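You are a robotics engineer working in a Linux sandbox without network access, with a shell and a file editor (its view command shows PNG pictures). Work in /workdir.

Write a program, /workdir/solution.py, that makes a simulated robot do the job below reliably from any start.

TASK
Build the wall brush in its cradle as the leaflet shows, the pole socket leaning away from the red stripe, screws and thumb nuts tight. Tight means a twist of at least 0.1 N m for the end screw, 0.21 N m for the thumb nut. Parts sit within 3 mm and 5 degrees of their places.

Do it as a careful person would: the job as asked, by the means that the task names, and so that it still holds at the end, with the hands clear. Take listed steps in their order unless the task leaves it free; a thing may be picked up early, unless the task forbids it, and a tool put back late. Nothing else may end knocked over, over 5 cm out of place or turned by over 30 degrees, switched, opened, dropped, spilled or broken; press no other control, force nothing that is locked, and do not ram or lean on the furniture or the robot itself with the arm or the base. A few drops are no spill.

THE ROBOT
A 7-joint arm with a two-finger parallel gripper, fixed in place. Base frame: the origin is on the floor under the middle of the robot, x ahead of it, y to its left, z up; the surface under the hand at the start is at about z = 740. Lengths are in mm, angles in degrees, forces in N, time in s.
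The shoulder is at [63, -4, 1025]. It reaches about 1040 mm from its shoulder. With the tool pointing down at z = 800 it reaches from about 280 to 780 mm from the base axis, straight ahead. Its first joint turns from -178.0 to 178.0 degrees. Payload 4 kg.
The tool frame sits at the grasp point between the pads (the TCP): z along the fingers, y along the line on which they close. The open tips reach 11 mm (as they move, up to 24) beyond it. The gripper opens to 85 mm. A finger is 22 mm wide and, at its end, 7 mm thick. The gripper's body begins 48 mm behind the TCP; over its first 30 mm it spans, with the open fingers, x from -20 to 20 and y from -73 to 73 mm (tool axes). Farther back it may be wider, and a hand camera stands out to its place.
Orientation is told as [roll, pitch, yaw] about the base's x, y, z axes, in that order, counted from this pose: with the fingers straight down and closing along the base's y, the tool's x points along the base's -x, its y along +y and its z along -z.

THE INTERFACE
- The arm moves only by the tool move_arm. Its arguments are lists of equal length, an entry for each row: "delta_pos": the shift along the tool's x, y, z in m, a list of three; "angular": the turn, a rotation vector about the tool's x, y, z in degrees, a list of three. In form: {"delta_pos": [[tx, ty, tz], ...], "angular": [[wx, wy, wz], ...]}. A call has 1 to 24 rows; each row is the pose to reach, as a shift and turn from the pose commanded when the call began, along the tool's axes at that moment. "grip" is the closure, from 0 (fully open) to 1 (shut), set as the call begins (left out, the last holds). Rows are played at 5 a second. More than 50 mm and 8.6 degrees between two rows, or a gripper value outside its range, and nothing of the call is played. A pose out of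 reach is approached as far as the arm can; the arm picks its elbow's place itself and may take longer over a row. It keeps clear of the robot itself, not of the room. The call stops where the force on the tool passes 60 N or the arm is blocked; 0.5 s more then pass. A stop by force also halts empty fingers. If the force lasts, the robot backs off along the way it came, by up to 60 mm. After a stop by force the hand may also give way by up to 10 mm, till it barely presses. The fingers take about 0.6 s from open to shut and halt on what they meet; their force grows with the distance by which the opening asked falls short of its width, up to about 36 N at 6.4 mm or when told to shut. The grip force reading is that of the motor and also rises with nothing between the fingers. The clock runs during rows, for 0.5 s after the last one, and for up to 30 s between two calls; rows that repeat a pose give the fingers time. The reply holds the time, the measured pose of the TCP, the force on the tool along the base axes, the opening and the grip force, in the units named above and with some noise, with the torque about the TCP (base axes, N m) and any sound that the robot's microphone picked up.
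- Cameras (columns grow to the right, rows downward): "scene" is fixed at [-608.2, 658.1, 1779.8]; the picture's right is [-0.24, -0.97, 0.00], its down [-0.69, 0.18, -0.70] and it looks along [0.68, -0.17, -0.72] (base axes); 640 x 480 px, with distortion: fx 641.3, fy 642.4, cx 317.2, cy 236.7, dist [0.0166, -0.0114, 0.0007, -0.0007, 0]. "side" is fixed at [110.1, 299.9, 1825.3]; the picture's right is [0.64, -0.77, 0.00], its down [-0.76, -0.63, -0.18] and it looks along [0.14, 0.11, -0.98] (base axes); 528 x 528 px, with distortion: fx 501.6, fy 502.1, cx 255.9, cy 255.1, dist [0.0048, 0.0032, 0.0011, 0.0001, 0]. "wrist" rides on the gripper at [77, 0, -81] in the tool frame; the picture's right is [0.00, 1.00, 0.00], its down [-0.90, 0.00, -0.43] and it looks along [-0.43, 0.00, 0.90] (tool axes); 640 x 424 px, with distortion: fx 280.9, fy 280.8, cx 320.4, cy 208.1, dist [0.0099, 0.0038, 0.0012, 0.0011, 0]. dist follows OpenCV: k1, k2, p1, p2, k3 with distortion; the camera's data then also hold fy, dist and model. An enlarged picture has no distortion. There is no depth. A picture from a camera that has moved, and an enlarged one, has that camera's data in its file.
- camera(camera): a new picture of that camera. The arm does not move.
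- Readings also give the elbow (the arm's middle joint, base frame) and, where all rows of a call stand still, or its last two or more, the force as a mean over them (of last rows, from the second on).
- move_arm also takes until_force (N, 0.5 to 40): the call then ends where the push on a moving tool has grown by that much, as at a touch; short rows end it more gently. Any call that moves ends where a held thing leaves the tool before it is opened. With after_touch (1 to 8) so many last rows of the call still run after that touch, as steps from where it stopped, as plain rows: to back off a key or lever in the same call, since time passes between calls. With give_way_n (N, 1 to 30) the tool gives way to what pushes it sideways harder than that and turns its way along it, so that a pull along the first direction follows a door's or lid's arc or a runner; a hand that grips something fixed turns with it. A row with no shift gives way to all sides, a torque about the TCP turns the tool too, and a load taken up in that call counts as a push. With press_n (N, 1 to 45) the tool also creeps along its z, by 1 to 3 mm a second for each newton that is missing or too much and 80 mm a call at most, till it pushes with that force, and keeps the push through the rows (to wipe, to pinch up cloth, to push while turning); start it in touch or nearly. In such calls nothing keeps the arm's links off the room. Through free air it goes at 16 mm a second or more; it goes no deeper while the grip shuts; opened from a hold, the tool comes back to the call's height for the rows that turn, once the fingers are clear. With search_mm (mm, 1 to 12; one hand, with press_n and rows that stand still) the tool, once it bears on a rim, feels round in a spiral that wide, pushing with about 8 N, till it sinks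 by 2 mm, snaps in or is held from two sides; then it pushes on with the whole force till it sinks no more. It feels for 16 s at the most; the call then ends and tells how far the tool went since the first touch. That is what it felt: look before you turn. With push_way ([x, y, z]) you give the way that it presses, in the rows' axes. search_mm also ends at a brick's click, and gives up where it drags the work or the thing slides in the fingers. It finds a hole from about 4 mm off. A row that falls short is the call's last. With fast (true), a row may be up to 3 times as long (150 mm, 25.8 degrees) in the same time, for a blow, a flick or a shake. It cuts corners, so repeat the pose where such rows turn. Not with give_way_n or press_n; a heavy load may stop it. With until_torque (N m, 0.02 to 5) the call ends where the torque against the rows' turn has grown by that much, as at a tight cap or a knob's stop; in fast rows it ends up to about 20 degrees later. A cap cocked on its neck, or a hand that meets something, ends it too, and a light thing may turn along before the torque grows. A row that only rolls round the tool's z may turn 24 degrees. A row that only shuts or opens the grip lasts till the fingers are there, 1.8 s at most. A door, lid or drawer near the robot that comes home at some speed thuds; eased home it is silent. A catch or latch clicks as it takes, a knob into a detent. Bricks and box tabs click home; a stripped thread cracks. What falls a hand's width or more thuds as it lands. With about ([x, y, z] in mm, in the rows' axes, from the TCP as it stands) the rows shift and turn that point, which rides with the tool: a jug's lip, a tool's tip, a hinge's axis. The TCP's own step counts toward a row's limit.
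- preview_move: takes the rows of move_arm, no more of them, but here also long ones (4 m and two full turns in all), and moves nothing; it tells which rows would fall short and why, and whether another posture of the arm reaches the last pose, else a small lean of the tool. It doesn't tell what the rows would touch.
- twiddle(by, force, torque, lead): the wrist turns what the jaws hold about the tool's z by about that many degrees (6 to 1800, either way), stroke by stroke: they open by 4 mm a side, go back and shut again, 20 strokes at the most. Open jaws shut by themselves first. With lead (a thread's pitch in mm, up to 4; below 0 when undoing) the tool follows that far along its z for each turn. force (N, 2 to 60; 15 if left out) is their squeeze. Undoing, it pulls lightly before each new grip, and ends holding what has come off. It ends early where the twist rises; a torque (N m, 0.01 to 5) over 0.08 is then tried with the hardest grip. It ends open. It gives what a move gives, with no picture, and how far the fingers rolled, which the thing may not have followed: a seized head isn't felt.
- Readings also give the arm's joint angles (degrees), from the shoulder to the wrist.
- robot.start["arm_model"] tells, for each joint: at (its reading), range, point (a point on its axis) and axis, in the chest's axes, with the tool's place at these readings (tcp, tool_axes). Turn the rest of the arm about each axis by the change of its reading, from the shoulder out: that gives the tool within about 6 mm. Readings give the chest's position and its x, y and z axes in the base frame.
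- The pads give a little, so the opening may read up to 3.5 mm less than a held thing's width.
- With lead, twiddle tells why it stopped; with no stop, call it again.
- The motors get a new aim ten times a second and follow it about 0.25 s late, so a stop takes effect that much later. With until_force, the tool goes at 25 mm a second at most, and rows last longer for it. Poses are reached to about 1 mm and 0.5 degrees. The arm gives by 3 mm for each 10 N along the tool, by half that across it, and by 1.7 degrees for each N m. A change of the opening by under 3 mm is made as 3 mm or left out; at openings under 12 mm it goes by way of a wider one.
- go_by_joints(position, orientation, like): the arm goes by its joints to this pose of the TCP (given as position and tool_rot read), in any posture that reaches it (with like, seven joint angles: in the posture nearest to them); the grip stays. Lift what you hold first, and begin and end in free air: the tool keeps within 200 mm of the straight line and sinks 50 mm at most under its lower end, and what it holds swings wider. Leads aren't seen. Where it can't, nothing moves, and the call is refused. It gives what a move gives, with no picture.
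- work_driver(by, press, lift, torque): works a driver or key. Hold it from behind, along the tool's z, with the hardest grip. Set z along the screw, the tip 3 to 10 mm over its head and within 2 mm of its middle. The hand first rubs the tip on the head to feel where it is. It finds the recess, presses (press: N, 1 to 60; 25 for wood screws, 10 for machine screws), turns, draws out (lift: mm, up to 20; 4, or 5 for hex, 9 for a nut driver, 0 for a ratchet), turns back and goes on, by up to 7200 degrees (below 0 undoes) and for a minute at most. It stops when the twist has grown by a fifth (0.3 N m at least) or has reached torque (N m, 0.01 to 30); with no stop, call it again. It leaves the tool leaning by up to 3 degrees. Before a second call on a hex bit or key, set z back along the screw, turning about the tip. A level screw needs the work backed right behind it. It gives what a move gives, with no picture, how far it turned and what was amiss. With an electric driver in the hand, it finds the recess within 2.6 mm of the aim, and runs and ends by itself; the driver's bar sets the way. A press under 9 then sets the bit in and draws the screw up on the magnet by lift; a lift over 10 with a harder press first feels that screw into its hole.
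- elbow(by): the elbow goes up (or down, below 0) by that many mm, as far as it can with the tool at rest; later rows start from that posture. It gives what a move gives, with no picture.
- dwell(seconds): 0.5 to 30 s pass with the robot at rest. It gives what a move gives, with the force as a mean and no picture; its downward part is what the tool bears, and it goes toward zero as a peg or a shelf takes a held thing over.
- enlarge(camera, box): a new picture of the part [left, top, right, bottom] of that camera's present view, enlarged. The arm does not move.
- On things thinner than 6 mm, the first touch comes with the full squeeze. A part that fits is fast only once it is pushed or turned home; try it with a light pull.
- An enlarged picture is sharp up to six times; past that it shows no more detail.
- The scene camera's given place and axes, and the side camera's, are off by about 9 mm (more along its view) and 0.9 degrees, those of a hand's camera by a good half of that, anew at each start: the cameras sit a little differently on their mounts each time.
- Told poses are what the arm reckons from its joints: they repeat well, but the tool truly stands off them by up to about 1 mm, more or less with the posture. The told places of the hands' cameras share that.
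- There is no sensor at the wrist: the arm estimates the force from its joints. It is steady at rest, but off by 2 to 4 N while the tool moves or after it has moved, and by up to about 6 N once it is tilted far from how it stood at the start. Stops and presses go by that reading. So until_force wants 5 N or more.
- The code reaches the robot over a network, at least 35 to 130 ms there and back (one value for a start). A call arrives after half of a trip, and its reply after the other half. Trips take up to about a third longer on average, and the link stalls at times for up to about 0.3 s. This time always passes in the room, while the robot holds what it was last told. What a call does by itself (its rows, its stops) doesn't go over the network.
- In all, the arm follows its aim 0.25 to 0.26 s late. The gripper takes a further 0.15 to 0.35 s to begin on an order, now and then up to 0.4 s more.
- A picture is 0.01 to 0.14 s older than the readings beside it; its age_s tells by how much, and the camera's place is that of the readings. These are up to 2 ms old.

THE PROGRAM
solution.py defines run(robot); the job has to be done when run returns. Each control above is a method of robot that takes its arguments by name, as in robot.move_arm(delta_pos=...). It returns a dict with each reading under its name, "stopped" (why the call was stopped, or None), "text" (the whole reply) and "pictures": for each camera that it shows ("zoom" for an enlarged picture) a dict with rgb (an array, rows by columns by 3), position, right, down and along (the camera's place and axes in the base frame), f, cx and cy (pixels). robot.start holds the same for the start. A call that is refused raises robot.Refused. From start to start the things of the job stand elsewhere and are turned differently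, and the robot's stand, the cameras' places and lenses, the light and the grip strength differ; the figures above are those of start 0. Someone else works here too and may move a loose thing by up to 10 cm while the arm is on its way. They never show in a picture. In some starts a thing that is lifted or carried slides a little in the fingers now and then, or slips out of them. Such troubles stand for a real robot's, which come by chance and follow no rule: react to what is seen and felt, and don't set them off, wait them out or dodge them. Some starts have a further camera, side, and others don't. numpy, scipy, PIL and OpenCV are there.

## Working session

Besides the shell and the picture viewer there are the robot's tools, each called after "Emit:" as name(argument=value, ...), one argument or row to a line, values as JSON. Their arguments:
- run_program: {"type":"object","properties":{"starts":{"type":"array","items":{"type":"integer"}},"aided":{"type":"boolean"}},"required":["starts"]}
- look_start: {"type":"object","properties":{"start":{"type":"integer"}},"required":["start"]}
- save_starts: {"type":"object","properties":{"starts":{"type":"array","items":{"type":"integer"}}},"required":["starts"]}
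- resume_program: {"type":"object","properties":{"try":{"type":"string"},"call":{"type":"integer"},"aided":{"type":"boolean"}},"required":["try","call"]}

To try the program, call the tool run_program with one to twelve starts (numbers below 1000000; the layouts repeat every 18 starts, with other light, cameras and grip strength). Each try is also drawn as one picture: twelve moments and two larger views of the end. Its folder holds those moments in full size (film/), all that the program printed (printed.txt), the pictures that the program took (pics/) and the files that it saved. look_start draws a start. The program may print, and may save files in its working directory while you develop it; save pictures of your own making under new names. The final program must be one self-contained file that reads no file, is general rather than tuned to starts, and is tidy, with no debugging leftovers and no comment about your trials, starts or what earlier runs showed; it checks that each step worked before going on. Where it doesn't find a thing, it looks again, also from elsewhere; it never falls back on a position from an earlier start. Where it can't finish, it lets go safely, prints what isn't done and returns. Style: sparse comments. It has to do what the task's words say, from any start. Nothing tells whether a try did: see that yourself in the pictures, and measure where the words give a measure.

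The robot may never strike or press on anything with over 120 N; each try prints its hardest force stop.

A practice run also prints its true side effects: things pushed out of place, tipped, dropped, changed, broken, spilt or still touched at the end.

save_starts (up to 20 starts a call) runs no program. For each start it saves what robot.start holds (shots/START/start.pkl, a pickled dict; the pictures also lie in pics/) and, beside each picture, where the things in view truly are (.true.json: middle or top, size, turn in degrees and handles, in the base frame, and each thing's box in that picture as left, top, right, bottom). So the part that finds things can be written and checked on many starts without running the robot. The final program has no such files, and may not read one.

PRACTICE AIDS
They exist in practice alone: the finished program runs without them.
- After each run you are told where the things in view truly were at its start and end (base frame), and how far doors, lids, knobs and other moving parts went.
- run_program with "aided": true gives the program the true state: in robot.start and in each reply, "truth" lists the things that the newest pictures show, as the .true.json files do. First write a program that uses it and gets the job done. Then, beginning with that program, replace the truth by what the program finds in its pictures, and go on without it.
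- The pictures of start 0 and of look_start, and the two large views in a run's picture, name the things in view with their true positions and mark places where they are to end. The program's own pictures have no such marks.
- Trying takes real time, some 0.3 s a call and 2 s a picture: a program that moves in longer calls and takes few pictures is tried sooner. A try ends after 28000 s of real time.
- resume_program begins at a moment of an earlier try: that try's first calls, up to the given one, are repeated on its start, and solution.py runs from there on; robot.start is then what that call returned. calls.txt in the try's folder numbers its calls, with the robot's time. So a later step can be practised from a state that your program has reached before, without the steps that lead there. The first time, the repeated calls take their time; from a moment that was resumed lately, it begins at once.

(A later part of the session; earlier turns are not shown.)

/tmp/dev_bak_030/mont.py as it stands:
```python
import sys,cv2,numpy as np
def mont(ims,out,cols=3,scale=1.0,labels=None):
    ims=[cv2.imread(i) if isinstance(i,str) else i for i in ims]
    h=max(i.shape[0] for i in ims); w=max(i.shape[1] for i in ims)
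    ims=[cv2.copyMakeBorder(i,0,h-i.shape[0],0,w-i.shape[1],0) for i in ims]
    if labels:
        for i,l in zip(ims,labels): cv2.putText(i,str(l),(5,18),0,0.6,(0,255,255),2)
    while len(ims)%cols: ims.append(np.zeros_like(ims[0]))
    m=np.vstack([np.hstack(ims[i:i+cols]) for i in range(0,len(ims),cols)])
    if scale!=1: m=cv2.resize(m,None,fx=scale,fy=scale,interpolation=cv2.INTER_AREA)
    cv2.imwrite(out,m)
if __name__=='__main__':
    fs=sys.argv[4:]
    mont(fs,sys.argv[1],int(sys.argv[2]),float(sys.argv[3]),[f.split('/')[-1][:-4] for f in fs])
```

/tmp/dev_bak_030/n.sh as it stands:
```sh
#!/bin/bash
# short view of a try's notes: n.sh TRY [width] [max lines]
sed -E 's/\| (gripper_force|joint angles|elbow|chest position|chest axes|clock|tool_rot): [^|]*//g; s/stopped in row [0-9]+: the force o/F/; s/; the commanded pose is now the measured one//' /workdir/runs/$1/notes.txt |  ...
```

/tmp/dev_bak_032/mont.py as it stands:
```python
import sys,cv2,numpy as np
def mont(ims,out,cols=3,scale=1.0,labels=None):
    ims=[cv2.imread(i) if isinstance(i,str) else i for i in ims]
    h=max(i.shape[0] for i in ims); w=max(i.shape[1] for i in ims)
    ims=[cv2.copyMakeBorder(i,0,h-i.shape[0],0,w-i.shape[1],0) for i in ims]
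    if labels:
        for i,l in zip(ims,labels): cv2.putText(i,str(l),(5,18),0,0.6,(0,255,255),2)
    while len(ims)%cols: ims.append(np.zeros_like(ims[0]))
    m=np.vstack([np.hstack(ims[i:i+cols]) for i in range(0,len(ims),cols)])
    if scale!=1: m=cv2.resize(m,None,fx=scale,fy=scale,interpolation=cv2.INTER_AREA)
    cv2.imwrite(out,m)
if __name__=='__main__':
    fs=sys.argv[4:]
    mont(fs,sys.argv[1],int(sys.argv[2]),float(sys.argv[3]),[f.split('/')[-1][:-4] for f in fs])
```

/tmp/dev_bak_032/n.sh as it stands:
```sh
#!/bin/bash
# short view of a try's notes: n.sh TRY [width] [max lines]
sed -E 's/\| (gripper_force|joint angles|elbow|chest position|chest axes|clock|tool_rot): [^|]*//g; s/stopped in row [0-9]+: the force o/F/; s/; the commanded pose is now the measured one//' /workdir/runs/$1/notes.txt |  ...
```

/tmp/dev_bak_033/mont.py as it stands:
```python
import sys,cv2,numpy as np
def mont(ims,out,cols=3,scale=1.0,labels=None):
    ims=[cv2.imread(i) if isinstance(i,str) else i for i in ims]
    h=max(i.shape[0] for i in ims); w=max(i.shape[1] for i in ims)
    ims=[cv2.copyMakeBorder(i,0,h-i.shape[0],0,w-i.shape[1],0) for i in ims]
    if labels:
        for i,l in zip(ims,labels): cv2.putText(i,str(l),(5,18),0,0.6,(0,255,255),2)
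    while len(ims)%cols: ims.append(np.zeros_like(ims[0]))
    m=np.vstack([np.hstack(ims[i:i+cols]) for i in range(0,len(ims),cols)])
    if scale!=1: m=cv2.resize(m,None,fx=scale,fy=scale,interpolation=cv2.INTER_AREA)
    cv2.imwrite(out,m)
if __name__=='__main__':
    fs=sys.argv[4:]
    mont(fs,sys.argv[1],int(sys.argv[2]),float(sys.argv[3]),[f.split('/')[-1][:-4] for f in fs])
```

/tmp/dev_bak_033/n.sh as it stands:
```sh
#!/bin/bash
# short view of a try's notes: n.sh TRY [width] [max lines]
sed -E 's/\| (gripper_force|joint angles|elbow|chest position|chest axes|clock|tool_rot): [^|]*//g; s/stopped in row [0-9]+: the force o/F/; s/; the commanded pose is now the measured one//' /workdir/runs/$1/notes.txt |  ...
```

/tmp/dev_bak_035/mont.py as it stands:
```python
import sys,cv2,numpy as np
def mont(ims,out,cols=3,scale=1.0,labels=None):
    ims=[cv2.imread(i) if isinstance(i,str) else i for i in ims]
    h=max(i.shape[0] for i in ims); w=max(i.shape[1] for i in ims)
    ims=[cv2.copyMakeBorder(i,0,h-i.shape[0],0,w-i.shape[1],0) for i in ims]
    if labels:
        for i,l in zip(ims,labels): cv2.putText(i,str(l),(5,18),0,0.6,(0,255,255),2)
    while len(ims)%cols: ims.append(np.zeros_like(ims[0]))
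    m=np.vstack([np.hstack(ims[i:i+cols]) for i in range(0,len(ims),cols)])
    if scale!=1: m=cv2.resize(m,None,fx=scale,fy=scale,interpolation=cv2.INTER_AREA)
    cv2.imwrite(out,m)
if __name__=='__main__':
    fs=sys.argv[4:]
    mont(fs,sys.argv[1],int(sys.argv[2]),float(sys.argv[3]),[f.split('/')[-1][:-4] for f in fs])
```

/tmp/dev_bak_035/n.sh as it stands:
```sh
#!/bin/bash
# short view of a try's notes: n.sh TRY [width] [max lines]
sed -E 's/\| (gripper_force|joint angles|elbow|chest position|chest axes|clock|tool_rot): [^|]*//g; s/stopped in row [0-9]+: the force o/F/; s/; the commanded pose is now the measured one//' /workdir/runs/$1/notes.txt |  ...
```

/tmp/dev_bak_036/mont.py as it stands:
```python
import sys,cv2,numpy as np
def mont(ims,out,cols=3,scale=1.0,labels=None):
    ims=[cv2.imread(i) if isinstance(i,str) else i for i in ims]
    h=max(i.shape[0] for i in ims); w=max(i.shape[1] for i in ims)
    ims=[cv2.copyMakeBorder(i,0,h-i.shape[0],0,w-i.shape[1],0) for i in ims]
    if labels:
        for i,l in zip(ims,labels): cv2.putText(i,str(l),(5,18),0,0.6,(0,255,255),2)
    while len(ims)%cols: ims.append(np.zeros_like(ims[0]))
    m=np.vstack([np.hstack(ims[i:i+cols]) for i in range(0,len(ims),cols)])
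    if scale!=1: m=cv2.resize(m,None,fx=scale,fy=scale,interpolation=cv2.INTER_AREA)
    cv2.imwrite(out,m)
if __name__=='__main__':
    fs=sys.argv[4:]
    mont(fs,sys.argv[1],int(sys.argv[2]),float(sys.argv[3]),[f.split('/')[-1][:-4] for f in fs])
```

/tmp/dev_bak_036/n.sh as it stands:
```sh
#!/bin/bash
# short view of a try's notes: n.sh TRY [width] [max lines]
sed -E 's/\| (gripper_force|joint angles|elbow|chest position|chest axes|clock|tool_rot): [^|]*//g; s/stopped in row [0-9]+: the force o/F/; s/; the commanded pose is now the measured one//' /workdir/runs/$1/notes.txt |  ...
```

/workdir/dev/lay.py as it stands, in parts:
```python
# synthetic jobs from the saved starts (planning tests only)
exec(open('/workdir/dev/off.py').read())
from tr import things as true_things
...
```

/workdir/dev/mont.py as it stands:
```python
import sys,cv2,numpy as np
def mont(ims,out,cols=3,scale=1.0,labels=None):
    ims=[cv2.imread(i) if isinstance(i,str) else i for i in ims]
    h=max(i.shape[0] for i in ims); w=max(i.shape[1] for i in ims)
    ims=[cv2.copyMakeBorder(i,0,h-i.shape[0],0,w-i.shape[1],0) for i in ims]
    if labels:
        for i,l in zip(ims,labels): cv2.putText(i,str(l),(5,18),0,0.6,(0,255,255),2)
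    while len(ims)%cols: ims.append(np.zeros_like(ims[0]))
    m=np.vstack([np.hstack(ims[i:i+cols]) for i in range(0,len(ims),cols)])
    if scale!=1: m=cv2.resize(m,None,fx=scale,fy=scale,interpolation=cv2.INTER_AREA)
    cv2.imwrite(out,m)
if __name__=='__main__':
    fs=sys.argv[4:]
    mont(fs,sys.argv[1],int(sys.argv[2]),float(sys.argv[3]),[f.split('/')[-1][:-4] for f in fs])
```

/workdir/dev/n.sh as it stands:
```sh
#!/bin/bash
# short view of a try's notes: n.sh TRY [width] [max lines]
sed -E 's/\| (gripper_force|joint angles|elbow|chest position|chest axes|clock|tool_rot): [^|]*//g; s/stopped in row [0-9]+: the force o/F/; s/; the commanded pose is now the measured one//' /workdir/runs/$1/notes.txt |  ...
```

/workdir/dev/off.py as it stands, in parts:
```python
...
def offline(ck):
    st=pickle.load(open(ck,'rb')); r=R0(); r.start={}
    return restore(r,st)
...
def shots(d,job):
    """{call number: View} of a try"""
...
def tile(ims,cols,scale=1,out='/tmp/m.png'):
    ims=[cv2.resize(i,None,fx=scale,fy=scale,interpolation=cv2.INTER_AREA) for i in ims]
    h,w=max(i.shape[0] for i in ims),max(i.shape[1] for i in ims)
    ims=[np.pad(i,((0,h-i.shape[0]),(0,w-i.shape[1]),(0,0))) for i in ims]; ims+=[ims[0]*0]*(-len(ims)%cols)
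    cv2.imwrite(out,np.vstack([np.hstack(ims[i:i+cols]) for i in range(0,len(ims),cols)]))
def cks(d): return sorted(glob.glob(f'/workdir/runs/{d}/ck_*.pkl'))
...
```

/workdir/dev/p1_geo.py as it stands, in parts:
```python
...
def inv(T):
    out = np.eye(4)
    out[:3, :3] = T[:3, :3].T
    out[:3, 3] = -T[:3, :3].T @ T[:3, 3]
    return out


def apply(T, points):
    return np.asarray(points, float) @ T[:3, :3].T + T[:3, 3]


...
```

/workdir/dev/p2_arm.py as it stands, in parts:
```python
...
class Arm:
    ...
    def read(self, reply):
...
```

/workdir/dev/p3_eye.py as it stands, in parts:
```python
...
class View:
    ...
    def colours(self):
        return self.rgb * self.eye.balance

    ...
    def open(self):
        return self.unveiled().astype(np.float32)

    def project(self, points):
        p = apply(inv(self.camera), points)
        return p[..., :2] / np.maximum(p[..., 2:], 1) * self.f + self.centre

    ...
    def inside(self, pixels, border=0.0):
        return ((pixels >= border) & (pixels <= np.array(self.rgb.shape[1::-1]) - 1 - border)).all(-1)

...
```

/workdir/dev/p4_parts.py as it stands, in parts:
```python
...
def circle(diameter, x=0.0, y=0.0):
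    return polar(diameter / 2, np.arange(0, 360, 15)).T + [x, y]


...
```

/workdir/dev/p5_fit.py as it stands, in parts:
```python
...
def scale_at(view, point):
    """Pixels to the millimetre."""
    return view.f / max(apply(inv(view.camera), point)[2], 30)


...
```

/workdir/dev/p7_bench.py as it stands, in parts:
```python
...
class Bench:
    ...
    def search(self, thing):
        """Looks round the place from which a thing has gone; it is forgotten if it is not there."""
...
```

```bash
cd /workdir; python3 - <<'E'
import re,glob
import numpy as np
for d in sorted(glob.glob('runs/03[67]_start*')):
    try: L=open(d+'/moves.txt').read().split('\n')
    except: continue
    out=[]
    for i,l in enumerate(L):
        if re.search(r'move_arm 5 \[ *-?0\.\d? +-?0\.\d? +-24\. ?\]',l) and i and 'move_arm' in L[i-1] and re.search(r'\[0 0 0\]',L[i-1]):
            F=eval(re.search(r'F(\[[^]]*\])',l).group(1)); F2=eval(re.search(r'F(\[[^]]*\])',L[i+1]).group(1))
            out.append(f"{l.split()[0]}:{F[2]}/{F2[2]}")
    print(d[5:],' '.join(out))
E
python3 dev/mont.py /tmp/m.png 3 0.6 runs/037_start108/fit_0493_head.jpg runs/037_start108/fit_0514_bit.jpg runs/037_start108/fit_0515_head.jpg runs/037_start108/fit_0533_head.jpg runs/037_start108/film/07_749s.png runs/037_start108/film/08_876s.png
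```

```text
036_start110 312:-1.0/-0.4 380:-3.5/-1.6 399:-0.5/-0.4 458:-1.5/-1.5 480:-1.0/0.0 500:-2.8/-0.1
036_start113 426:-3.7/-0.5 445:-1.6/-1.5 485:-0.4/-0.8 502:-1.6/-0.6 524:-0.7/-1.2
036_start116 382:-2.8/-0.4 448:-1.2/-1.0 460:-1.0/-0.2 472:-1.5/-1.0 484:-2.9/-0.9 543:-4.5/-0.6
036_start118 308:-1.3/-1.0 335:-1.5/-0.4 351:-2.0/-0.6 441:-1.8/-0.7 453:-1.3/-1.7 502:-1.0/-1.0 522:-3.9/-1.0
036_start121 317:-2.8/-2.0 330:-2.4/-1.5 403:-3.1/-2.5 511:-1.9/-2.1
036_start123 346:-0.2/0.4 370:-0.6/0.0 383:0.3/0.2 398:0.0/0.4 420:-0.2/0.3 460:0.3/1.7 487:-0.3/1.1 499:-0.5/0.7 511:-0.4/-0.6 554:-2.7/-0.5
036_start124 291:-2.2/-0.3 303:-0.5/-2.0 395:-2.1/-1.2 426:-3.0/-2.2 438:-0.6/-0.8 467:-2.1/0.1 511:-3.6/-1.6
036_start90 
036_start93 
036_start94 
036_start96 
036_start97 413:-0.6/-0.2 425:-2.6/-0.7 438:-1.9/-1.9 450:-0.9/-3.3 465:-2.6/-1.0 508:-4.8/-2.8
037_start108 321:-2.6/-1.1 416:-4.0/-1.7 459:-0.1/-1.2 488:-0.1/-0.5 510:-3.7/-1.0 524:-3.5/-0.6
037_start109 388:-1.9/-1.6 456:-1.3/-0.9 487:-1.9/-1.3 528:-5.5/-1.5
037_start111 294:-4.1/-1.3 307:-3.4/-0.2 388:-4.5/-1.5 433:-1.9/-2.1 460:-2.6/-1.5 502:-6.0/-1.7
037_start112 337:-1.6/2.0 456:1.3/0.6 469:2.0/0.6
037_start114 416:-3.2/-0.5 429:-2.3/-0.5 487:-2.2/-0.2 509:-1.5/0.5 535:-1.8/0.1
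037_start115 319:-2.9/-2.2 331:-3.0/-0.5 411:-4.5/-0.7 459:-1.5/-2.1 471:-2.8/-0.6
037_start117 319:-2.5/-0.3 331:-1.3/0.1 344:-1.7/-0.7 374:-0.9/-0.7 433:-3.1/-1.2 450:-3.2/-0.1 475:-1.5/0.2 506:-3.0/0.1
037_start119 330:-0.6/0.5 398:-2.9/-0.5 456:0.2/1.5 471:1.3/0.2 517:-2.8/1.0
037_start120 330:-3.0/-0.8 356:-2.0/-0.9 385:-4.3/-3.8 406:-3.4/-0.4 427:-6.5/-1.0 442:-5.1/-0.5 518:-4.2/-1.6 539:-3.6/-1.5 563:-5.8/-0.8
037_start122 315:-2.0/-1.3 355:-0.3/-0.2 377:-0.5/-0.3 399:-0.9/0.1 415:-3.4/0.7 433:-0.4/0.5 445:0.5/0.7 458:-1.6/-0.1
037_start125 375:0.7/0.9 483:1.7/0.5 496:-0.2/1.2 508:-0.1/1.1 546:-1.6/-0.1 567:-3.0/0.7
037_start134 
```

View /tmp/m.png

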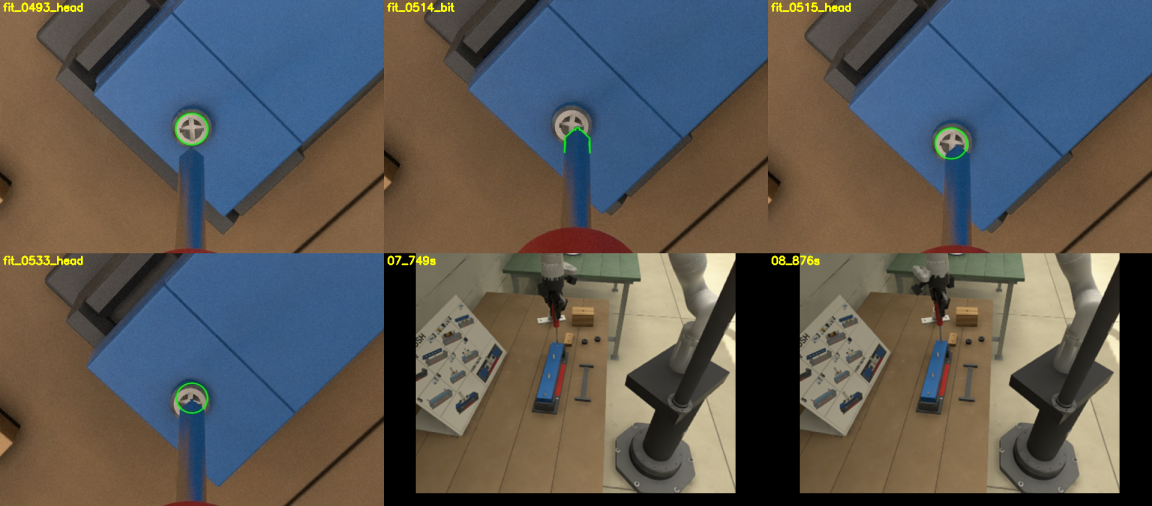

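```bash
cd /workdir; grep -n 'done the back' runs/037_start134/notes.txt; dev/n.sh 037_start134 230 2000 | awk '$1>=200' | grep -v -E ' chart (tool|frame|back|socket|thumb|white|black|yellow|screw block|screwdriver|frame rest)' | head -90; cat runs/037_start134/printed.txt | head -20 | cut -c1-200
```

```text
81:227 == done the back 388.40 37
203 lower white block F [ 0.1 -0.8  0.4] [ 0.3 -0.1  4.4 -0.1 -0.1  0. ]
206 remeasure white block 1.00 [-0.1 -0.   0.   0.   0.   0.1] 
206 == done the white block at 96 mm 352.20 36
206 plan back (0, 16, array([ 0. ,  0. , 22.9,  0. ,  0. ,  0. ]))
209 sight back 1.00 [ 0.2 -0.  -0.   0.  -0.  -0.1] 
212 pick back 50.10 27.00 [0.6 0.1 0.8] [-0.1 -0.2  0.6 -0.  -0.1  0.2]
214 hold back 1.00 [ 0.   0.1 -0.3 -0.  -0.2  0.2] 1.00 [ 0.   0.1 -0.3 -0.1 -0.2  0.2] 
219 hold back 1.00 [ 0.   0.  -0.1 -0.   0.  -0.1] 1.00 [-0.   0.  -0.1 -0.   0.1 -0.1] 
222 lower back None [-1.6 -1.4  4.7] [-0.2  0.5 -0.3  0.1 -0.2 -0.4]
225 remeasure back 1.00 [-0.2  0.4 -0.   0.  -0.  -0.4] 
227 remeasure back 0.99 [-0.1 -0.3 -0.   0.  -0.   0. ] 
227 == done the back 388.40 37
227 plan screw None
231 sight screw 0.69 [-1.   0.1  0.  -0.  -0.   6.9] 
234 pick screw 10.40 26.70 [-0.2 -1.6  0.1] [ 0.1  0.4  0.2 -0.1  0.3  0.1]
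236 outline 0.51 [ 1.5  0.2 -0.1  0.   0.1  0.3] 
239 stopped stopped in row 5: the held thing left the tool
239 sound heard: thud
239 TROUBLE the screw at -136 mm it slipped from the fingers 
242 ranked on_table [(-0.39, 0, array([248., 560., 740.]), 0)] 
244 on top 0.15 0 [270.3 556.3 789. ] 
244 on top 0.14 0 [238.1 524.  789. ] 
244 on top 0.05 0 [285.5 568.  748. ] 
246 ranked on_table [(-0.07, 0, array([231., 550., 740.]), 0), (-0.07, 0, array([222., 524., 740.]), 0), (-0.15, 0, array([274., 577., 740.]), 0)] 
246 == done recovery 429.40 47
246 plan screw (16, 16, array([ 15. ,  -0. ,  27.1,  31.3,  -0. , 177.3]))
251 sight screw 0.87 [-0.4  0.9  0.   0.  -0.   7.3] 
254 pick screw 10.40 26.80 [ 0.3 -1.3  0.8] [-0.2 -0.6 -0.5 -0.3  0.2  0.3]
256 outline 0.83 [-0.6 -0.2  0.2  0.   0.9 -0.8] 
260 outline 0.86 [ 0.1 -0.  -0.1  0.  -1.2  0.1] 
262 outline 0.86 [-0.2  0.  -0.  -0.   0.1  0.1] 
263 hole 0.85 [-0.5 -0.3] ahead -0.62
265 lower screw None [-0.4 -0.4  0.2] [-3.2  0.3 -0.3  0.1  0.  -0.1]
268 head 0.81 [ 0.2 -1.3  0.   0.   0.   0. ]
268 == done the screw at -136 mm 470.80 51
303 chart screw 1 [np.float64(0.3), np.float64(0.21), np.float64(0.21), np.float64(0.2), np.float64(0.2)] 
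303 chart screw 1 [np.float64(0.3), np.float64(0.21), np.float64(0.21), np.float64(0.2), np.float64(0.2)] 
303 plan screw (16, 16, array([ 15. ,  -0. ,  27.1,  31.3,  -0. , 177.3]))
312 sight screw -0.00 [-35.  -22.3   0.   -0.   -0.  -18.9] 
314 ranked on_table [(0.53, 0, array([683., -87., 740.]), 0), (0.24, 1, array([492.,  -4., 740.]), 0), (0.18, 1, array([774., -74., 740.]), 0)] 
316 ranked on_table [(-0.24, 0, array([689., -91., 740.]), 0)] 
318 on top 0.32 0 [649.8  92.  810. ] 
318 on top 0.25 0 [581.9  71.8 810. ] 
323 ranked on_table [(0.51, 0, array([683., -89., 740.]), 0), (0.5, 0, array([777.,   5., 740.]), 0), (0.34, 1, array([780.,   5., 740.]), 0)] 
325 ranked on_table [(0.29, 1, array([696., -87., 740.]), 0), (-0.25, 0, array([688., -93., 740.]), 0)] 
327 ranked on_table [(0.28, 1, array([798.,  14., 740.]), 0), (-0.26, 0, array([789.,   9., 740.]), 0)] 
355 chart screw 1 [np.float64(0.23), np.float64(0.23), np.float64(0.22), np.float64(0.19), np.float64(0.18)] 
355 chart screw 1 [np.float64(0.23), np.float64(0.23), np.float64(0.22), np.float64(0.19), np.float64(0.18)] 
389 chart screw 1 [np.float64(0.23), np.float64(0.21), np.float64(0.19), np.float64(0.18), np.float64(0.17)] 
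389 chart screw 1 [np.float64(0.23), np.float64(0.21), np.float64(0.19), np.float64(0.18), np.float64(0.17)] 
419 chart screw 1 [np.float64(0.23), np.float64(0.21), np.float64(0.2), np.float64(0.2), np.float64(0.16)] 
419 chart screw 1 [np.float64(0.23), np.float64(0.21), np.float64(0.2), np.float64(0.2), np.float64(0.16)] 
449 chart screw 1 [np.float64(0.24), np.float64(0.22), np.float64(0.22), np.float64(0.19), np.float64(0.17)] 
449 chart screw 1 [np.float64(0.24), np.float64(0.22), np.float64(0.22), np.float64(0.19), np.float64(0.17)] 
483 chart screw 1 [np.float64(0.22), np.float64(0.21), np.float64(0.21), np.float64(0.19), np.float64(0.17)] 
483 chart screw 1 [np.float64(0.22), np.float64(0.21), np.float64(0.21), np.float64(0.19), np.float64(0.17)] 
513 chart screw 1 [np.float64(0.21), np.float64(0.2), np.float64(0.2), np.float64(0.2), np.float64(0.16)] 
513 chart screw 1 [np.float64(0.21), np.float64(0.2), np.float64(0.2), np.float64(0.2), np.float64(0.16)] 
513 TROUBLE the screw at 136 mm no screw was found 
514 == done recovery 772.80 149
514 TROUBLE the screw at 136 mm no screw was found 
515 == done recovery 774.80 149
515 TROUBLE the screw at 136 mm no screw was found 
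516 == done recovery 776.20 149
516 TROUBLE the screw at 136 mm no screw was found 
517 == done recovery 777.40 149
517 TROUBLE the screw at 136 mm no screw was found 
517 END ['the screw at 136 mm', 'tightening the screw at -136 mm']
the screw at -136 mm: it slipped from the fingers
the screw at 136 mm: no screw was found
the screw at 136 mm: no screw was found
the screw at 136 mm: no screw was found
the screw at 136 mm: no screw was found
the screw at 136 mm: no screw was found
Not done: the screw at 136 mm
```

```bash
cd /workdir; cat dev/p6_chart.py; cat dev/off.py
```

```text
# ---------------------------------------------------------------- the chart of the table

TALLEST = 280.0
SURVEYS = [(560, -90), (620, 90), (500, -90)]
STOCK = {TOOL_BLOCK: 1, DRIVER: 1, FRAME: 1, BACK: 1, SOCKET: 1, YELLOW: 1, WHITE: 2, REST: 1, BLACK: 2,
         SCREW_BLOCK: 1, NUT: 2, SCREW: 2}
DRIVER_HOLE = shift(z=6)


class Thing:
    def __init__(self, shape, pose, built=False):
        self.shape, self.pose, self.built, self.found_again = shape, pose, built, False

    @property
    def boxes(self):
        return placed(self.pose, self.shape.boxes)

    @property
    def place(self):
        return self.pose[:3, 3]


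def boxes_of(things):
    return [item for thing in things for item in thing.boxes]


def find_cradle(plan, views):
    """The red stripe that has the cradle's plate beside it."""
    def plated(pose):
        return Plan(pose @ shift(y=8), (110, 25), 4).paint(
            views, 8, lambda view: tinted(view.colours, 'dark') | tinted(view.colours, 'blue')).mean()

    found = plan.match(CRADLE, views, 3)
    found += [(score, pose @ shift(y=-68) @ turn(z=180)) for score, pose in found]
    score, pose = max(found, key=lambda item: item[0] + plated(item[1]))
    if score < 0.25:
        raise Trouble('the cradle was not seen')
    return pose


def find_leaflet(cradle, views):
    plan = Plan(cradle @ shift(y=250), (420, 150), 4)
    allowed = (np.abs(plan.xs) < 200) & (np.abs(plan.ys) < 110)[:, None]
    return plan.match(LEAFLET, views, 1, allowed, np.arange(-35, 35, 1.5))[0][1]


def find_table(cradle, views, shoulder):
    """The outline of the table top, as far as the arm reaches."""
    plan = Plan(cradle, (750, 450), 5)
    brown = plan.paint(views, 0, lambda view: tinted(view.colours, 'table')) > 0.5
    labels = ndimage.label(ndimage.binary_closing(ndimage.binary_opening(brown), iterations=2))[0]
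    largest = labels == np.bincount(labels[labels > 0], minlength=1).argmax()
    return hull(plan.points(0)[largest & (norm((plan.points(0) - shoulder)[..., :2]) < 920)])


def steepest(views, point, count=3):
    seen = [view for view in views if view.inside(view.project(point), 8)
            and not hidden(view.camera[:3, 3], point[None], view.hand())[0]]
    return sorted(seen, key=lambda view: unit(point - view.camera[:3, 3])[2])[:count]


def handle_missing(hole, views):
    """Whether the views show that no screwdriver stands in this hole."""
    handle = apply(hole, [[0, 0, z] for z in (95, 110, 125, 140)])
    red = [tinted(sample(view.colours, view.project(handle)), 'red').mean() for view in steepest(views, handle[2])]
    return bool(red) and np.mean(red) < 0.5


def socket_seen(pose, view):
    """The pixels that a socket at this pose accounts for, less those that speak against it."""
    mask = np.zeros(view.open.shape, np.uint8)
    for solid in SOCKET_SOLIDS:
        cv2.fillConvexPoly(mask, hull(np.clip(view.project(apply(pose, solid)), -2e4, 2e4)).astype(np.int32), 1)
    return ((tinted(view.colours, 'steel') - 0.6) * view.open * mask).sum()


def best_of(fits):
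    return max(fits, key=lambda found: found[1])


def refine(shape, pose, views, veils=(), spread=None):
    """The pose of a loose thing near this one, and a mark from 0 to 1 for how well it is seen there."""
    views = steepest(views, apply(pose, [0, 0, shape.top])) if views[1:] else views
    if not views:
        return pose, 0.0
    if shape is SCREW:
        cell, score = max(0.8 / scale_at(views[0], pose[:3, 3]), 0.3), 0.5
        if pose[2, 3] < TABLE_TOP + 4:
            plan = Plan(pose, (27, 21), cell)
            allowed = np.hypot(plan.xs, plan.ys[:, None]) < 7
            score, pose = plan.match(SCREW, views, 1, allowed, np.r_[-24:25:4, 156:205:4])[0]
            if cell > 0.4:
                return pose, score
        pose, mark = best_of(snug(SCREW, pose @ turn(z=angle), views[0], (5, 3, 0, 0, 0, 14)) for angle in (0, 180))
        return pose, min(2 * score, 1.6 * mark)
    if shape is UPRIGHT:
        pose, mark = snug(shape, pose, views[0], (4, 4, 0, 0, 0, 0))
        return pose, (mark - 0.55) / 0.35
    wide = (9, 7, 5, 2.5, 1, 0.6)
    if isinstance(shape, Fallen):
        starts = [pose @ turn(z=angle) @ shift(y=y) for angle in range(0, shape.period or 1, 90)
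                  for y in ([0] if shape.solids else [0, 5, -5])]
        return best_of(fit(shape, start, views, spread or TIPPED, wide[0 if shape.solids else 2:], veils)
                       for start in starts)
    if shape is SOCKET:
        pose = max(pose, pose @ turn(z=180), key=lambda side: sum(socket_seen(side, view) for view in views))
    if shape is FRAME or spread:
        return fit(shape, pose, views, spread or LEANING, wide, veils)
    flat = fit(shape, pose, views, veils=veils)
    if shape is BACK and flat[1] < 0.5:
        return best_of([flat, fit(shape, pose, views, LEANING, wide, veils)])
    return flat


def states(kind):
    """The ways in which this kind of part can rest on the table."""
    return {DRIVER: kind.fallen, SCREW: [UPRIGHT, SCREW]}.get(kind, [kind] + kind.fallen)


def spot(shape, plan, views, others, table, count):
    """The likeliest places of this kind of thing, as (mark, pose), best first."""
    points = plan.points(3)
    in_the_way = [thing for thing in others if not (shape is FRAME and thing.shape in (CRADLE, REST))
                  and not (shape is REST and thing.shape is FRAME)]
    allowed = (inset(table, points) > -4) & (distance(points, boxes_of(in_the_way)) > min(shape.radius / 2, 9))
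    found = []
    for score, pose in plan.match(shape, views, count, allowed, raised=10.0 * (shape is FRAME)):
        if score > 0.1:
            pose, share = refine(shape, pose, views, boxes_of(others))
            found.append(((score + share) / 2, pose))
    found.sort(key=lambda item: -item[0])
    return [item for i, item in enumerate(found) if all(gap(item[1], better[1])[0] > 12 for better in found[:i])]


def plan_around(shape, middle, reach):
    return Plan(shift(*middle), [reach + shape.radius] * 2, np.clip(shape.radius / 12, 1.5, 3))


def shown(shape, pose, view, veils):
    """The share of the part's contour that is in sight, with the part's tint just inside it."""
    points, normals = contour(view, shape, pose, veils)
    if len(points) < 4:
        return 0.0
    inside = sample(view.colours, view.project(apply(pose, points)) - 2 * scale_at(view, pose[:3, 3]) * normals)
    tint = tinted(inside, shape.tint) | tinted(inside / 0.8, shape.tint)
    return tint.sum() / len(contour(view, shape, pose)[0])


def rests(shape, pose, others, level):
    """Whether a part at this pose would lie on something without sinking into it."""
    cloud = skin(placed(pose, shape.boxes), 8)
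    firm = [thing for thing in others if thing.shape is not FRAME and shape not in (FRAME, BACK)]
    return (distance(cloud, boxes_of(firm)).min() > -7 and cloud[:, 2].min() > level - (2.5 if shape is NUT else 7)
            and distance(cloud, boxes_of(others) + [box(3000, 3000, (0, level))]).min() < 5)


def spot_perched(shape, middle, reach, views, others, table):
    """The likeliest places, as (mark, pose), of a part that lies on other things or leans on them."""
    boxes, twins = boxes_of(others), boxes_of(thing for thing in others if thing.shape.kind is shape.kind)
    matches, found = [], []
    for height in range(2, 88, 12):
        plan = plan_around(shape, middle + UP * height, reach)
        near = (distance(plan.points(0), boxes) < shape.radius + 15) & (inset(table, plan.points(0)) > 0)
        matches += plan.match(shape, views, 2, near & (distance(plan.points(shape.top), twins) > 14))
    for score, pose in sorted(matches, key=lambda match: -match[0])[:5]:
        if score > 0.1:
            pose, share = refine(shape, pose, views, boxes, PERCHED)
            sure = min(shown(shape, pose, view, boxes) for view in views)
            if rests(shape, pose, others, middle[2]):
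                found.append(((score + 2 * share) / 3 * min(sure / 0.8, 1) - 0.1, pose))
    return found


def spot_on_tops(view, others):
    """The likeliest places, as (score, pose), of a screw that lies on top of another thing, best first."""
    boxes, found = boxes_of(others), []
    for pose, half in boxes:
        if slope(pose) < 3 and half[:2].min() > 8:
            plan = Plan(pose @ shift(z=half[2]), half[:2] + 20, 1.2)
            points = plan.points(3)
            face = (np.abs(plan.xs) < half[0] - 2) & (np.abs(plan.ys) < half[1] - 2)[:, None]
            face &= view.inside(view.project(points), 4) & (sample(view.open, view.project(points)) > 0.9)
            face[face] = ~hidden(view.camera[:3, 3], points[face], boxes, 2.5)
            if face.sum() > 200:
                found += plan.match(SCREW, [view], 2, face, image=plan.oddity([view], face))
    return sorted(found, key=lambda item: -item[0])
import os; os.chdir('/tmp')
exec(open('/workdir/dev/load.py').read())
exec(open('/workdir/dev/devrun.py').read())
class R0:
    start={}; Refused=Exception
def offline(ck):
    st=pickle.load(open(ck,'rb')); r=R0(); r.start={}
    return restore(r,st)
def note(*a,show=None): print(*a)

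import json
def picture(job,f,opening,tool):
    m=json.load(open(f[:-4]+'.json')); m['rgb']=cv2.imread(f)[...,::-1]; return View(job.eye,m,tool,opening)
def drawsil(v,items,crop=None):
    im=np.clip(v.colours[...,::-1],0,255).astype(np.uint8).copy()
    for sh,T,col in items:
        for p in v.project(apply(T,contour(v,sh,T)[0])): cv2.circle(im,(int(round(p[0]*16)),int(round(p[1]*16))),9,col,-1,cv2.LINE_AA,4)
    if crop:
        c=v.project(items[0][1][:3,3]); k=scale_at(v,items[0][1][:3,3])*crop/160
        im=cv2.warpAffine(im,np.array([[k,0,c[0]-160*k],[0,k,c[1]-160*k]]),(320,320),flags=cv2.WARP_INVERSE_MAP|cv2.INTER_LINEAR)
    return im
def zooms(d): return sorted(glob.glob(f'/workdir/runs/{d}/pics/*_zoom.png'),key=lambda f:int(os.path.basename(f).split('_')[0]))
def shots(d,job):
    """{call number: View} of a try"""
    calls=[int(l.split()[0].rstrip('.:')) for l in open(f'/workdir/runs/{d}/calls.txt') if 'enlarge' in l]
    w={int(l.split()[0]):float(l.split(' w')[-1].split()[0]) for l in (x.split(' q[')[0] for x in open(f'/workdir/runs/{d}/moves.txt'))}
    P={}
    for l in open(f'/workdir/runs/{d}/moves.txt'):
        m=re.search(r'-> (\[.*?\]) (\[.*?\])',l); T=shift(*eval(m[1])); T[:3,:3]=Rotation.from_euler('xyz',eval(m[2]),degrees=True).as_matrix(); P[int(l.split()[0])]=T@TOOL_DOWN
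    class D(dict):
        def __missing__(s,n): k=max(k for k in w if k<=n); return picture(job,s.files[n],w[k],P[k])
    o=D(); o.files=dict(list(zip(calls[::-1],zooms(d)[::-1]))[::-1]); return o
def tile(ims,cols,scale=1,out='/tmp/m.png'):
    ims=[cv2.resize(i,None,fx=scale,fy=scale,interpolation=cv2.INTER_AREA) for i in ims]
    h,w=max(i.shape[0] for i in ims),max(i.shape[1] for i in ims)
    ims=[np.pad(i,((0,h-i.shape[0]),(0,w-i.shape[1]),(0,0))) for i in ims]; ims+=[ims[0]*0]*(-len(ims)%cols)
    cv2.imwrite(out,np.vstack([np.hstack(ims[i:i+cols]) for i in range(0,len(ims),cols)]))
def cks(d): return sorted(glob.glob(f'/workdir/runs/{d}/ck_*.pkl'))
import glob
Eye.last=None
```

```bash
cd /workdir; cat > /tmp/t40.py <<'E'
exec(open('/workdir/dev/off.py').read())
d='037_start134'; job=offline([c for c in cks(d) if '0246' in c][0]); S=shots(d,job)
p=np.array([243,553,744.])
print(apply(inv(job.cradle.pose),p)); print(sorted(S.files)[:400][-130:])
ims=[]
for n in sorted(S.files):
    if n<236 or n>360: continue
    v=S[n]; c=v.project(p)
    if v.inside(c,5):
        k=scale_at(v,p)*120/160
        im=np.clip(v.colours[...,::-1],0,255).astype(np.uint8)
        im=cv2.warpAffine(im,np.array([[k,0,c[0]-160*k],[0,k,c[1]-160*k]]),(320,320),flags=cv2.WARP_INVERSE_MAP|cv2.INTER_LINEAR)
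        cv2.circle(im,(160,160),25,(0,255,0),1); cv2.putText(im,str(n),(5,20),0,0.6,(0,255,255),2); ims.append(im)
print(len(ims)); tile(ims[:15],5,0.8)
E
python3 /tmp/t40.py; sed -n 1,200p dev/p5_fit.py
```

```text
[-169.6   -2.4    4. ]
[318, 323, 325, 327, 329, 330, 331, 333, 334, 335, 337, 338, 339, 341, 342, 343, 345, 346, 347, 349, 350, 351, 353, 354, 355, 361, 362, 363, 366, 367, 368, 371, 372, 373, 375, 376, 377, 379, 380, 381, 383, 384, 385, 387, 388, 389, 391, 392, 393, 395, 396, 397, 399, 400, 401, 403, 404, 405, 407, 408, 409, 412, 413, 414, 417, 418, 419, 423, 424, 425, 427, 428, 429, 431, 432, 433, 435, 436, 437, 439, 440, 441, 443, 444, 445, 447, 448, 449, 453, 454, 455, 457, 458, 459, 462, 463, 464, 467, 468, 469, 472, 473, 474, 476, 477, 478, 481, 482, 483, 486, 487, 488, 491, 492, 493, 495, 496, 497, 499, 500, 501, 503, 504, 505, 507, 508, 509, 511, 512, 513]
14


# ---------------------------------------------------------------- finding and fitting

class Plan:
    """A top-down grid over a patch of the table, onto which pictures are laid."""

    def __init__(self, middle, half, cell):
        self.middle, self.cell = middle, cell
        self.xs, self.ys = [np.arange(-h, h + cell / 2, cell) for h in half]

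    def points(self, height):
        x, y = np.meshgrid(self.xs, self.ys)
        return apply(self.middle, np.stack([x, y, np.full_like(x, height)], -1))

    def paint(self, views, height, feature):
        """The mean of a feature over the views, steep looks counting most; 0 where nothing was seen."""
        points = self.points(height)
        total, weight = np.zeros((2,) + points.shape[:2], np.float32)
        for view in views:
            pixels, rays = view.project(points), view.camera[:3, 3] - points
            w = view.inside(pixels) * sample(view.open, pixels)
            w = w * np.clip(rays[..., 2] / norm(rays), 0, 1) ** 6
            total += w * sample(feature(view).astype(np.float32), pixels)
            weight += w
        return total / (weight + 0.01)

    def oddity(self, views, face):
        """How much each cell of the face differs in colour from its surroundings, from 0 to 1."""
        colours = np.dstack([self.paint(views, 1, lambda view: view.colours[..., k]) for k in range(3)])
        colours = colours[tuple(ndimage.distance_transform_edt(~face, return_indices=True)[1])]
        usual = cv2.medianBlur(np.clip(colours, 0, 255).astype(np.uint8), int(10 / self.cell) * 2 + 1)
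        return np.clip(norm(colours - usual) / 20 - 0.5, 0, 1) * face

    def stencil(self, polygons, holes, yaw, radius):
        size = int((radius + 12) / self.cell)
        image = np.zeros((2 * size + 1,) * 2, np.uint8)
        for value, group in ((255, polygons), (0, holes)):
            for polygon in group:
                corners = polygon @ turn(z=yaw)[:2, :2].T / self.cell + size
                cv2.fillPoly(image, [np.round(corners * 16).astype(np.int32)], value, cv2.LINE_4, 4)
        return image > 0

    def peaks(self, scores, yaws, apart, count):
        """The best places as (score, pose), at least this far apart."""
        best, which = np.max(scores, 0), np.argmax(scores, 0)
        out = []
        for _ in range(count):
            row, col = np.unravel_index(best.argmax(), best.shape)
            pose = self.middle @ shift(self.xs[col], self.ys[row]) @ turn(z=yaws[which[row, col]])
            out.append((float(best[row, col]), pose))
            best[np.hypot(*np.meshgrid(self.xs - self.xs[col], self.ys - self.ys[row])) < apart] = -9
        return out

    def match(self, shape, views, count=1, allowed=True, yaws=None, raised=0.0, image=None):
        """Places where the shape's top face, and not its surroundings, shows its tint."""
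        if image is None:
            image = self.paint(views, shape.top + raised, lambda view: tinted(view.colours, shape.tint))
        if yaws is None:
            yaws = np.arange(0, shape.period or 1, min(np.degrees(1.5 * self.cell / shape.radius), 12))
        scores = []
        for yaw in yaws:
            face = self.stencil(shape.patches, shape.holes, yaw, shape.radius)
            ring = ~face & (ndimage.distance_transform_edt(~face) * self.cell < 7)
            kernel = (face / face.sum() - (2 if shape is SCREW else 1) * ring / ring.sum()).astype(np.float32)
            scores.append(cv2.filter2D(image, -1, kernel, borderType=cv2.BORDER_REPLICATE) * allowed)
        return [(score, shift(z=raised) @ pose) for score, pose in self.peaks(scores, yaws, 24, count)]


def profiles(view, pixels, normals, reach):
    """Colours on short lines across the edges, with the steps along these lines."""
    span = int(np.ceil(reach)) + 5
    steps = np.arange(-span, span + 1.0)
    line, along = pixels[:, None] + steps[:, None] * normals[:, None], normals[:, None, ::-1] * [1, -1]
    return steps, np.mean([sample(view.colours, line + k * along) for k in (-2, -1, 0, 1, 2)], 0)


def ridges(colours):
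    """How fast the colour changes, where that peaks, and the peak's offset from the step."""
    change = norm(ndimage.gaussian_filter1d(colours, 0.9, axis=1, order=1, mode='nearest'))
    before, after = np.roll(change, 1, 1), np.roll(change, -1, 1)
    peak = (change >= before) & (change > after)
    peak[:, :4] = peak[:, -4:] = False
    return change, peak, np.clip(0.5 * (after - before) / np.maximum(2 * change - before - after, 1e-6), -0.5, 0.5)


def scale_at(view, point):
    """Pixels to the millimetre."""
    return view.f / max(apply(inv(view.camera), point)[2], 30)


def rim(view, shape, pose):
    """Points on the rim of the top face (in the part's own frame), with their normals in the picture."""
    places, outward = apply(pose, shape.edges[:, :3]), shape.edges[:, 3:] @ pose[:3, :3].T
    pixels = view.project(places)
    normals = unit(view.project(places + 0.3 * np.cross(pose[:3, 2], outward)) - pixels)[:, ::-1] * [1, -1]
    sides = np.sign(((view.project(places + 0.3 * outward) - pixels) * normals).sum(1))
    return shape.edges[:, :3], normals * sides[:, None]


def silhouette(view, shape, pose):
    """Points on the solids (in the part's own frame) that make their outline, with their normals in the picture."""
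    outlines, points, normals = [], [], []
    for solid in shape.solids:
        pixels = view.project(apply(pose, solid)).astype(np.float32)
        order = cv2.convexHull(pixels, returnPoints=False)[:, 0]
        outlines.append(pixels[order])
        ring, sides = solid[np.r_[order, order[0]]], np.roll(outlines[-1], -1, 0) - outlines[-1]
        run = np.r_[0, np.cumsum(norm(sides))]
        steps = np.arange(0.1, run[-1], max(0.03 * shape.radius * scale_at(view, pose[:3, 3]), 1.5))
        points.append(np.stack([np.interp(steps, run, column) for column in ring.T], 1))
        normals.append(unit(sides[np.searchsorted(run[:-1], steps) - 1])[:, ::-1] * [1, -1])
    points, normals = np.concatenate(points), np.concatenate(normals)
    pixels = view.project(apply(pose, points))
    outer = np.max([inset(outline, pixels) for outline in outlines], 0) < 0.5
    return points[outer], normals[outer]


def contour(view, shape, pose, veils=()):
    """Those points of the part's rim or outline that are in sight, with their normals in the picture."""
    points, normals = (silhouette if shape.solids else rim)(view, shape, pose)
    places, eye = apply(pose, points), view.camera[:3, 3]
    seen = view.inside(view.project(places), 6) & ~hidden(eye, places, veils, 0.5)
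    seen &= ~hidden(eye, places, view.hand() + placed(pose, shape.veils), 0.4 if shape.solids else 1.2)
    return points[seen], normals[seen]


def trace(view, shape, pose, reach, veils):
    """Finds the contour near where the pose puts it: (points, their pixels, their normals, number sought)."""
    points, normals = contour(view, shape, pose, veils)
    if len(points) < 4:
        return points[:0], normals[:0], normals[:0], 0
    places = apply(pose, points)
    pixels = view.project(places)
    steps, colours = profiles(view, pixels, normals, max(reach * scale_at(view, places.mean(0)), 2))
    change, peak, offset = ridges(colours)
    within, beyond = np.roll(colours, 3, 1), np.roll(colours, -3, 1)
    contrast = norm(within - beyond) / (norm(within) + 15)
    shade = 0.8 if shape.tint in ('white', 'wood') else 1
    unlit = (shape.tint == 'dark') & bool(shape.solids) & (within.max(-1) < 48)
    good = peak & (tinted(within / shade, shape.tint) | unlit) & (contrast > 0.1)
    good &= ~tinted(beyond / shade, shape.tint) | ((norm(beyond) < 0.88 * norm(within)) & (not shape.solids))
    good &= ~tinted(beyond, 'blue') | (shape is not CRADLE)
    good &= change > 0.3 * (change * good).max(1, keepdims=True)
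    found, first = good.any(1), good.argmax(1)
    pixels = pixels + (steps[first] + offset[np.arange(len(first)), first])[:, None] * normals
    return points[found], pixels[found], normals[found], len(points)


def misses(view, pose, traced):
    points, pixels, normal, _ = traced
    return ((view.project(apply(pose, points)) - pixels) * normal).sum(1)


def solve(residuals, x, spread, cut, trust):
    """Robust least squares; x is drawn toward 0 by its spread, and residuals beyond cut do not count."""
    for _ in range(4):
        r = residuals(x)
        J = np.array([(residuals(x + 0.01 * e) - r) / 0.01 for e in np.eye(len(x))]).T
        w = trust * np.clip(1 - (r / cut) ** 2, 0, 1) ** 2
        x = x - np.linalg.solve(J.T @ (J * w[:, None]) + np.diag(spread ** -2.0), J.T @ (w * r) + x / spread ** 2)
    return x


STANDING = (30, 30, 0.05, 0.02, 0.02, 20)
LEANING = (30, 30, 8, 15, 5, 20)
TIPPED = (30, 30, 0.3, 1.5, 0.5, 20)
PERCHED = (30, 30, 10, 6, 6, 20)


def fit(shape, pose, views, spread=STANDING, reaches=(5, 2.5, 1, 0.6), veils=(), held=False):
    """Refines a pose (in the tool's frame if held); returns it with the share of the rim that bears it out."""
    x, spread = np.zeros(6), np.r_[spread[:5], spread[5] if shape.period else 0.02]
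    bases = [view.tool @ pose if held else pose for view in views]
    scales = np.array([scale_at(view, apply(base, [0, 0, shape.top])) for view, base in zip(views, bases)])
    share = 0.0
    for reach in reaches:
        traces = [trace(view, shape, base @ twist(x), reach, veils) for view, base in zip(views, bases)]
        counts = np.array([len(traced[0]) for traced in traces])
        if counts.sum() < 8:
            return pose, 0.0

        def residuals(v):
            return np.concatenate([misses(view, base @ twist(v), traced) / scale
                                   for view, base, traced, scale in zip(views, bases, traces, scales)])

        x = solve(residuals, x, spread, np.repeat(np.maximum(1.3 * reach, 2 / scales), counts),
                  np.repeat(8 / (counts + 10) / (0.12 ** 2 + (0.3 / scales) ** 2), counts))
        close = np.abs(residuals(x)) < np.repeat(np.maximum(0.4, 0.9 / scales), counts)
        share = close.sum() / max(sum(traced[3] for traced in traces), 25)
    return pose @ twist(x), float(share)


def edge_field(view, blur):
    """How the colour changes at each pixel, as the xx, xy and yy of its structure tensor."""
    logs = cv2.GaussianBlur(np.log(view.colours + 20), None, blur)
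    logs = (logs + 2 * (logs - logs.mean(2, keepdims=True))) * blur
    dy, dx = np.gradient(logs, axis=(0, 1))
    return np.stack([(dx * dx).mean(2), (dx * dy).mean(2), (dy * dy).mean(2)], -1)
```

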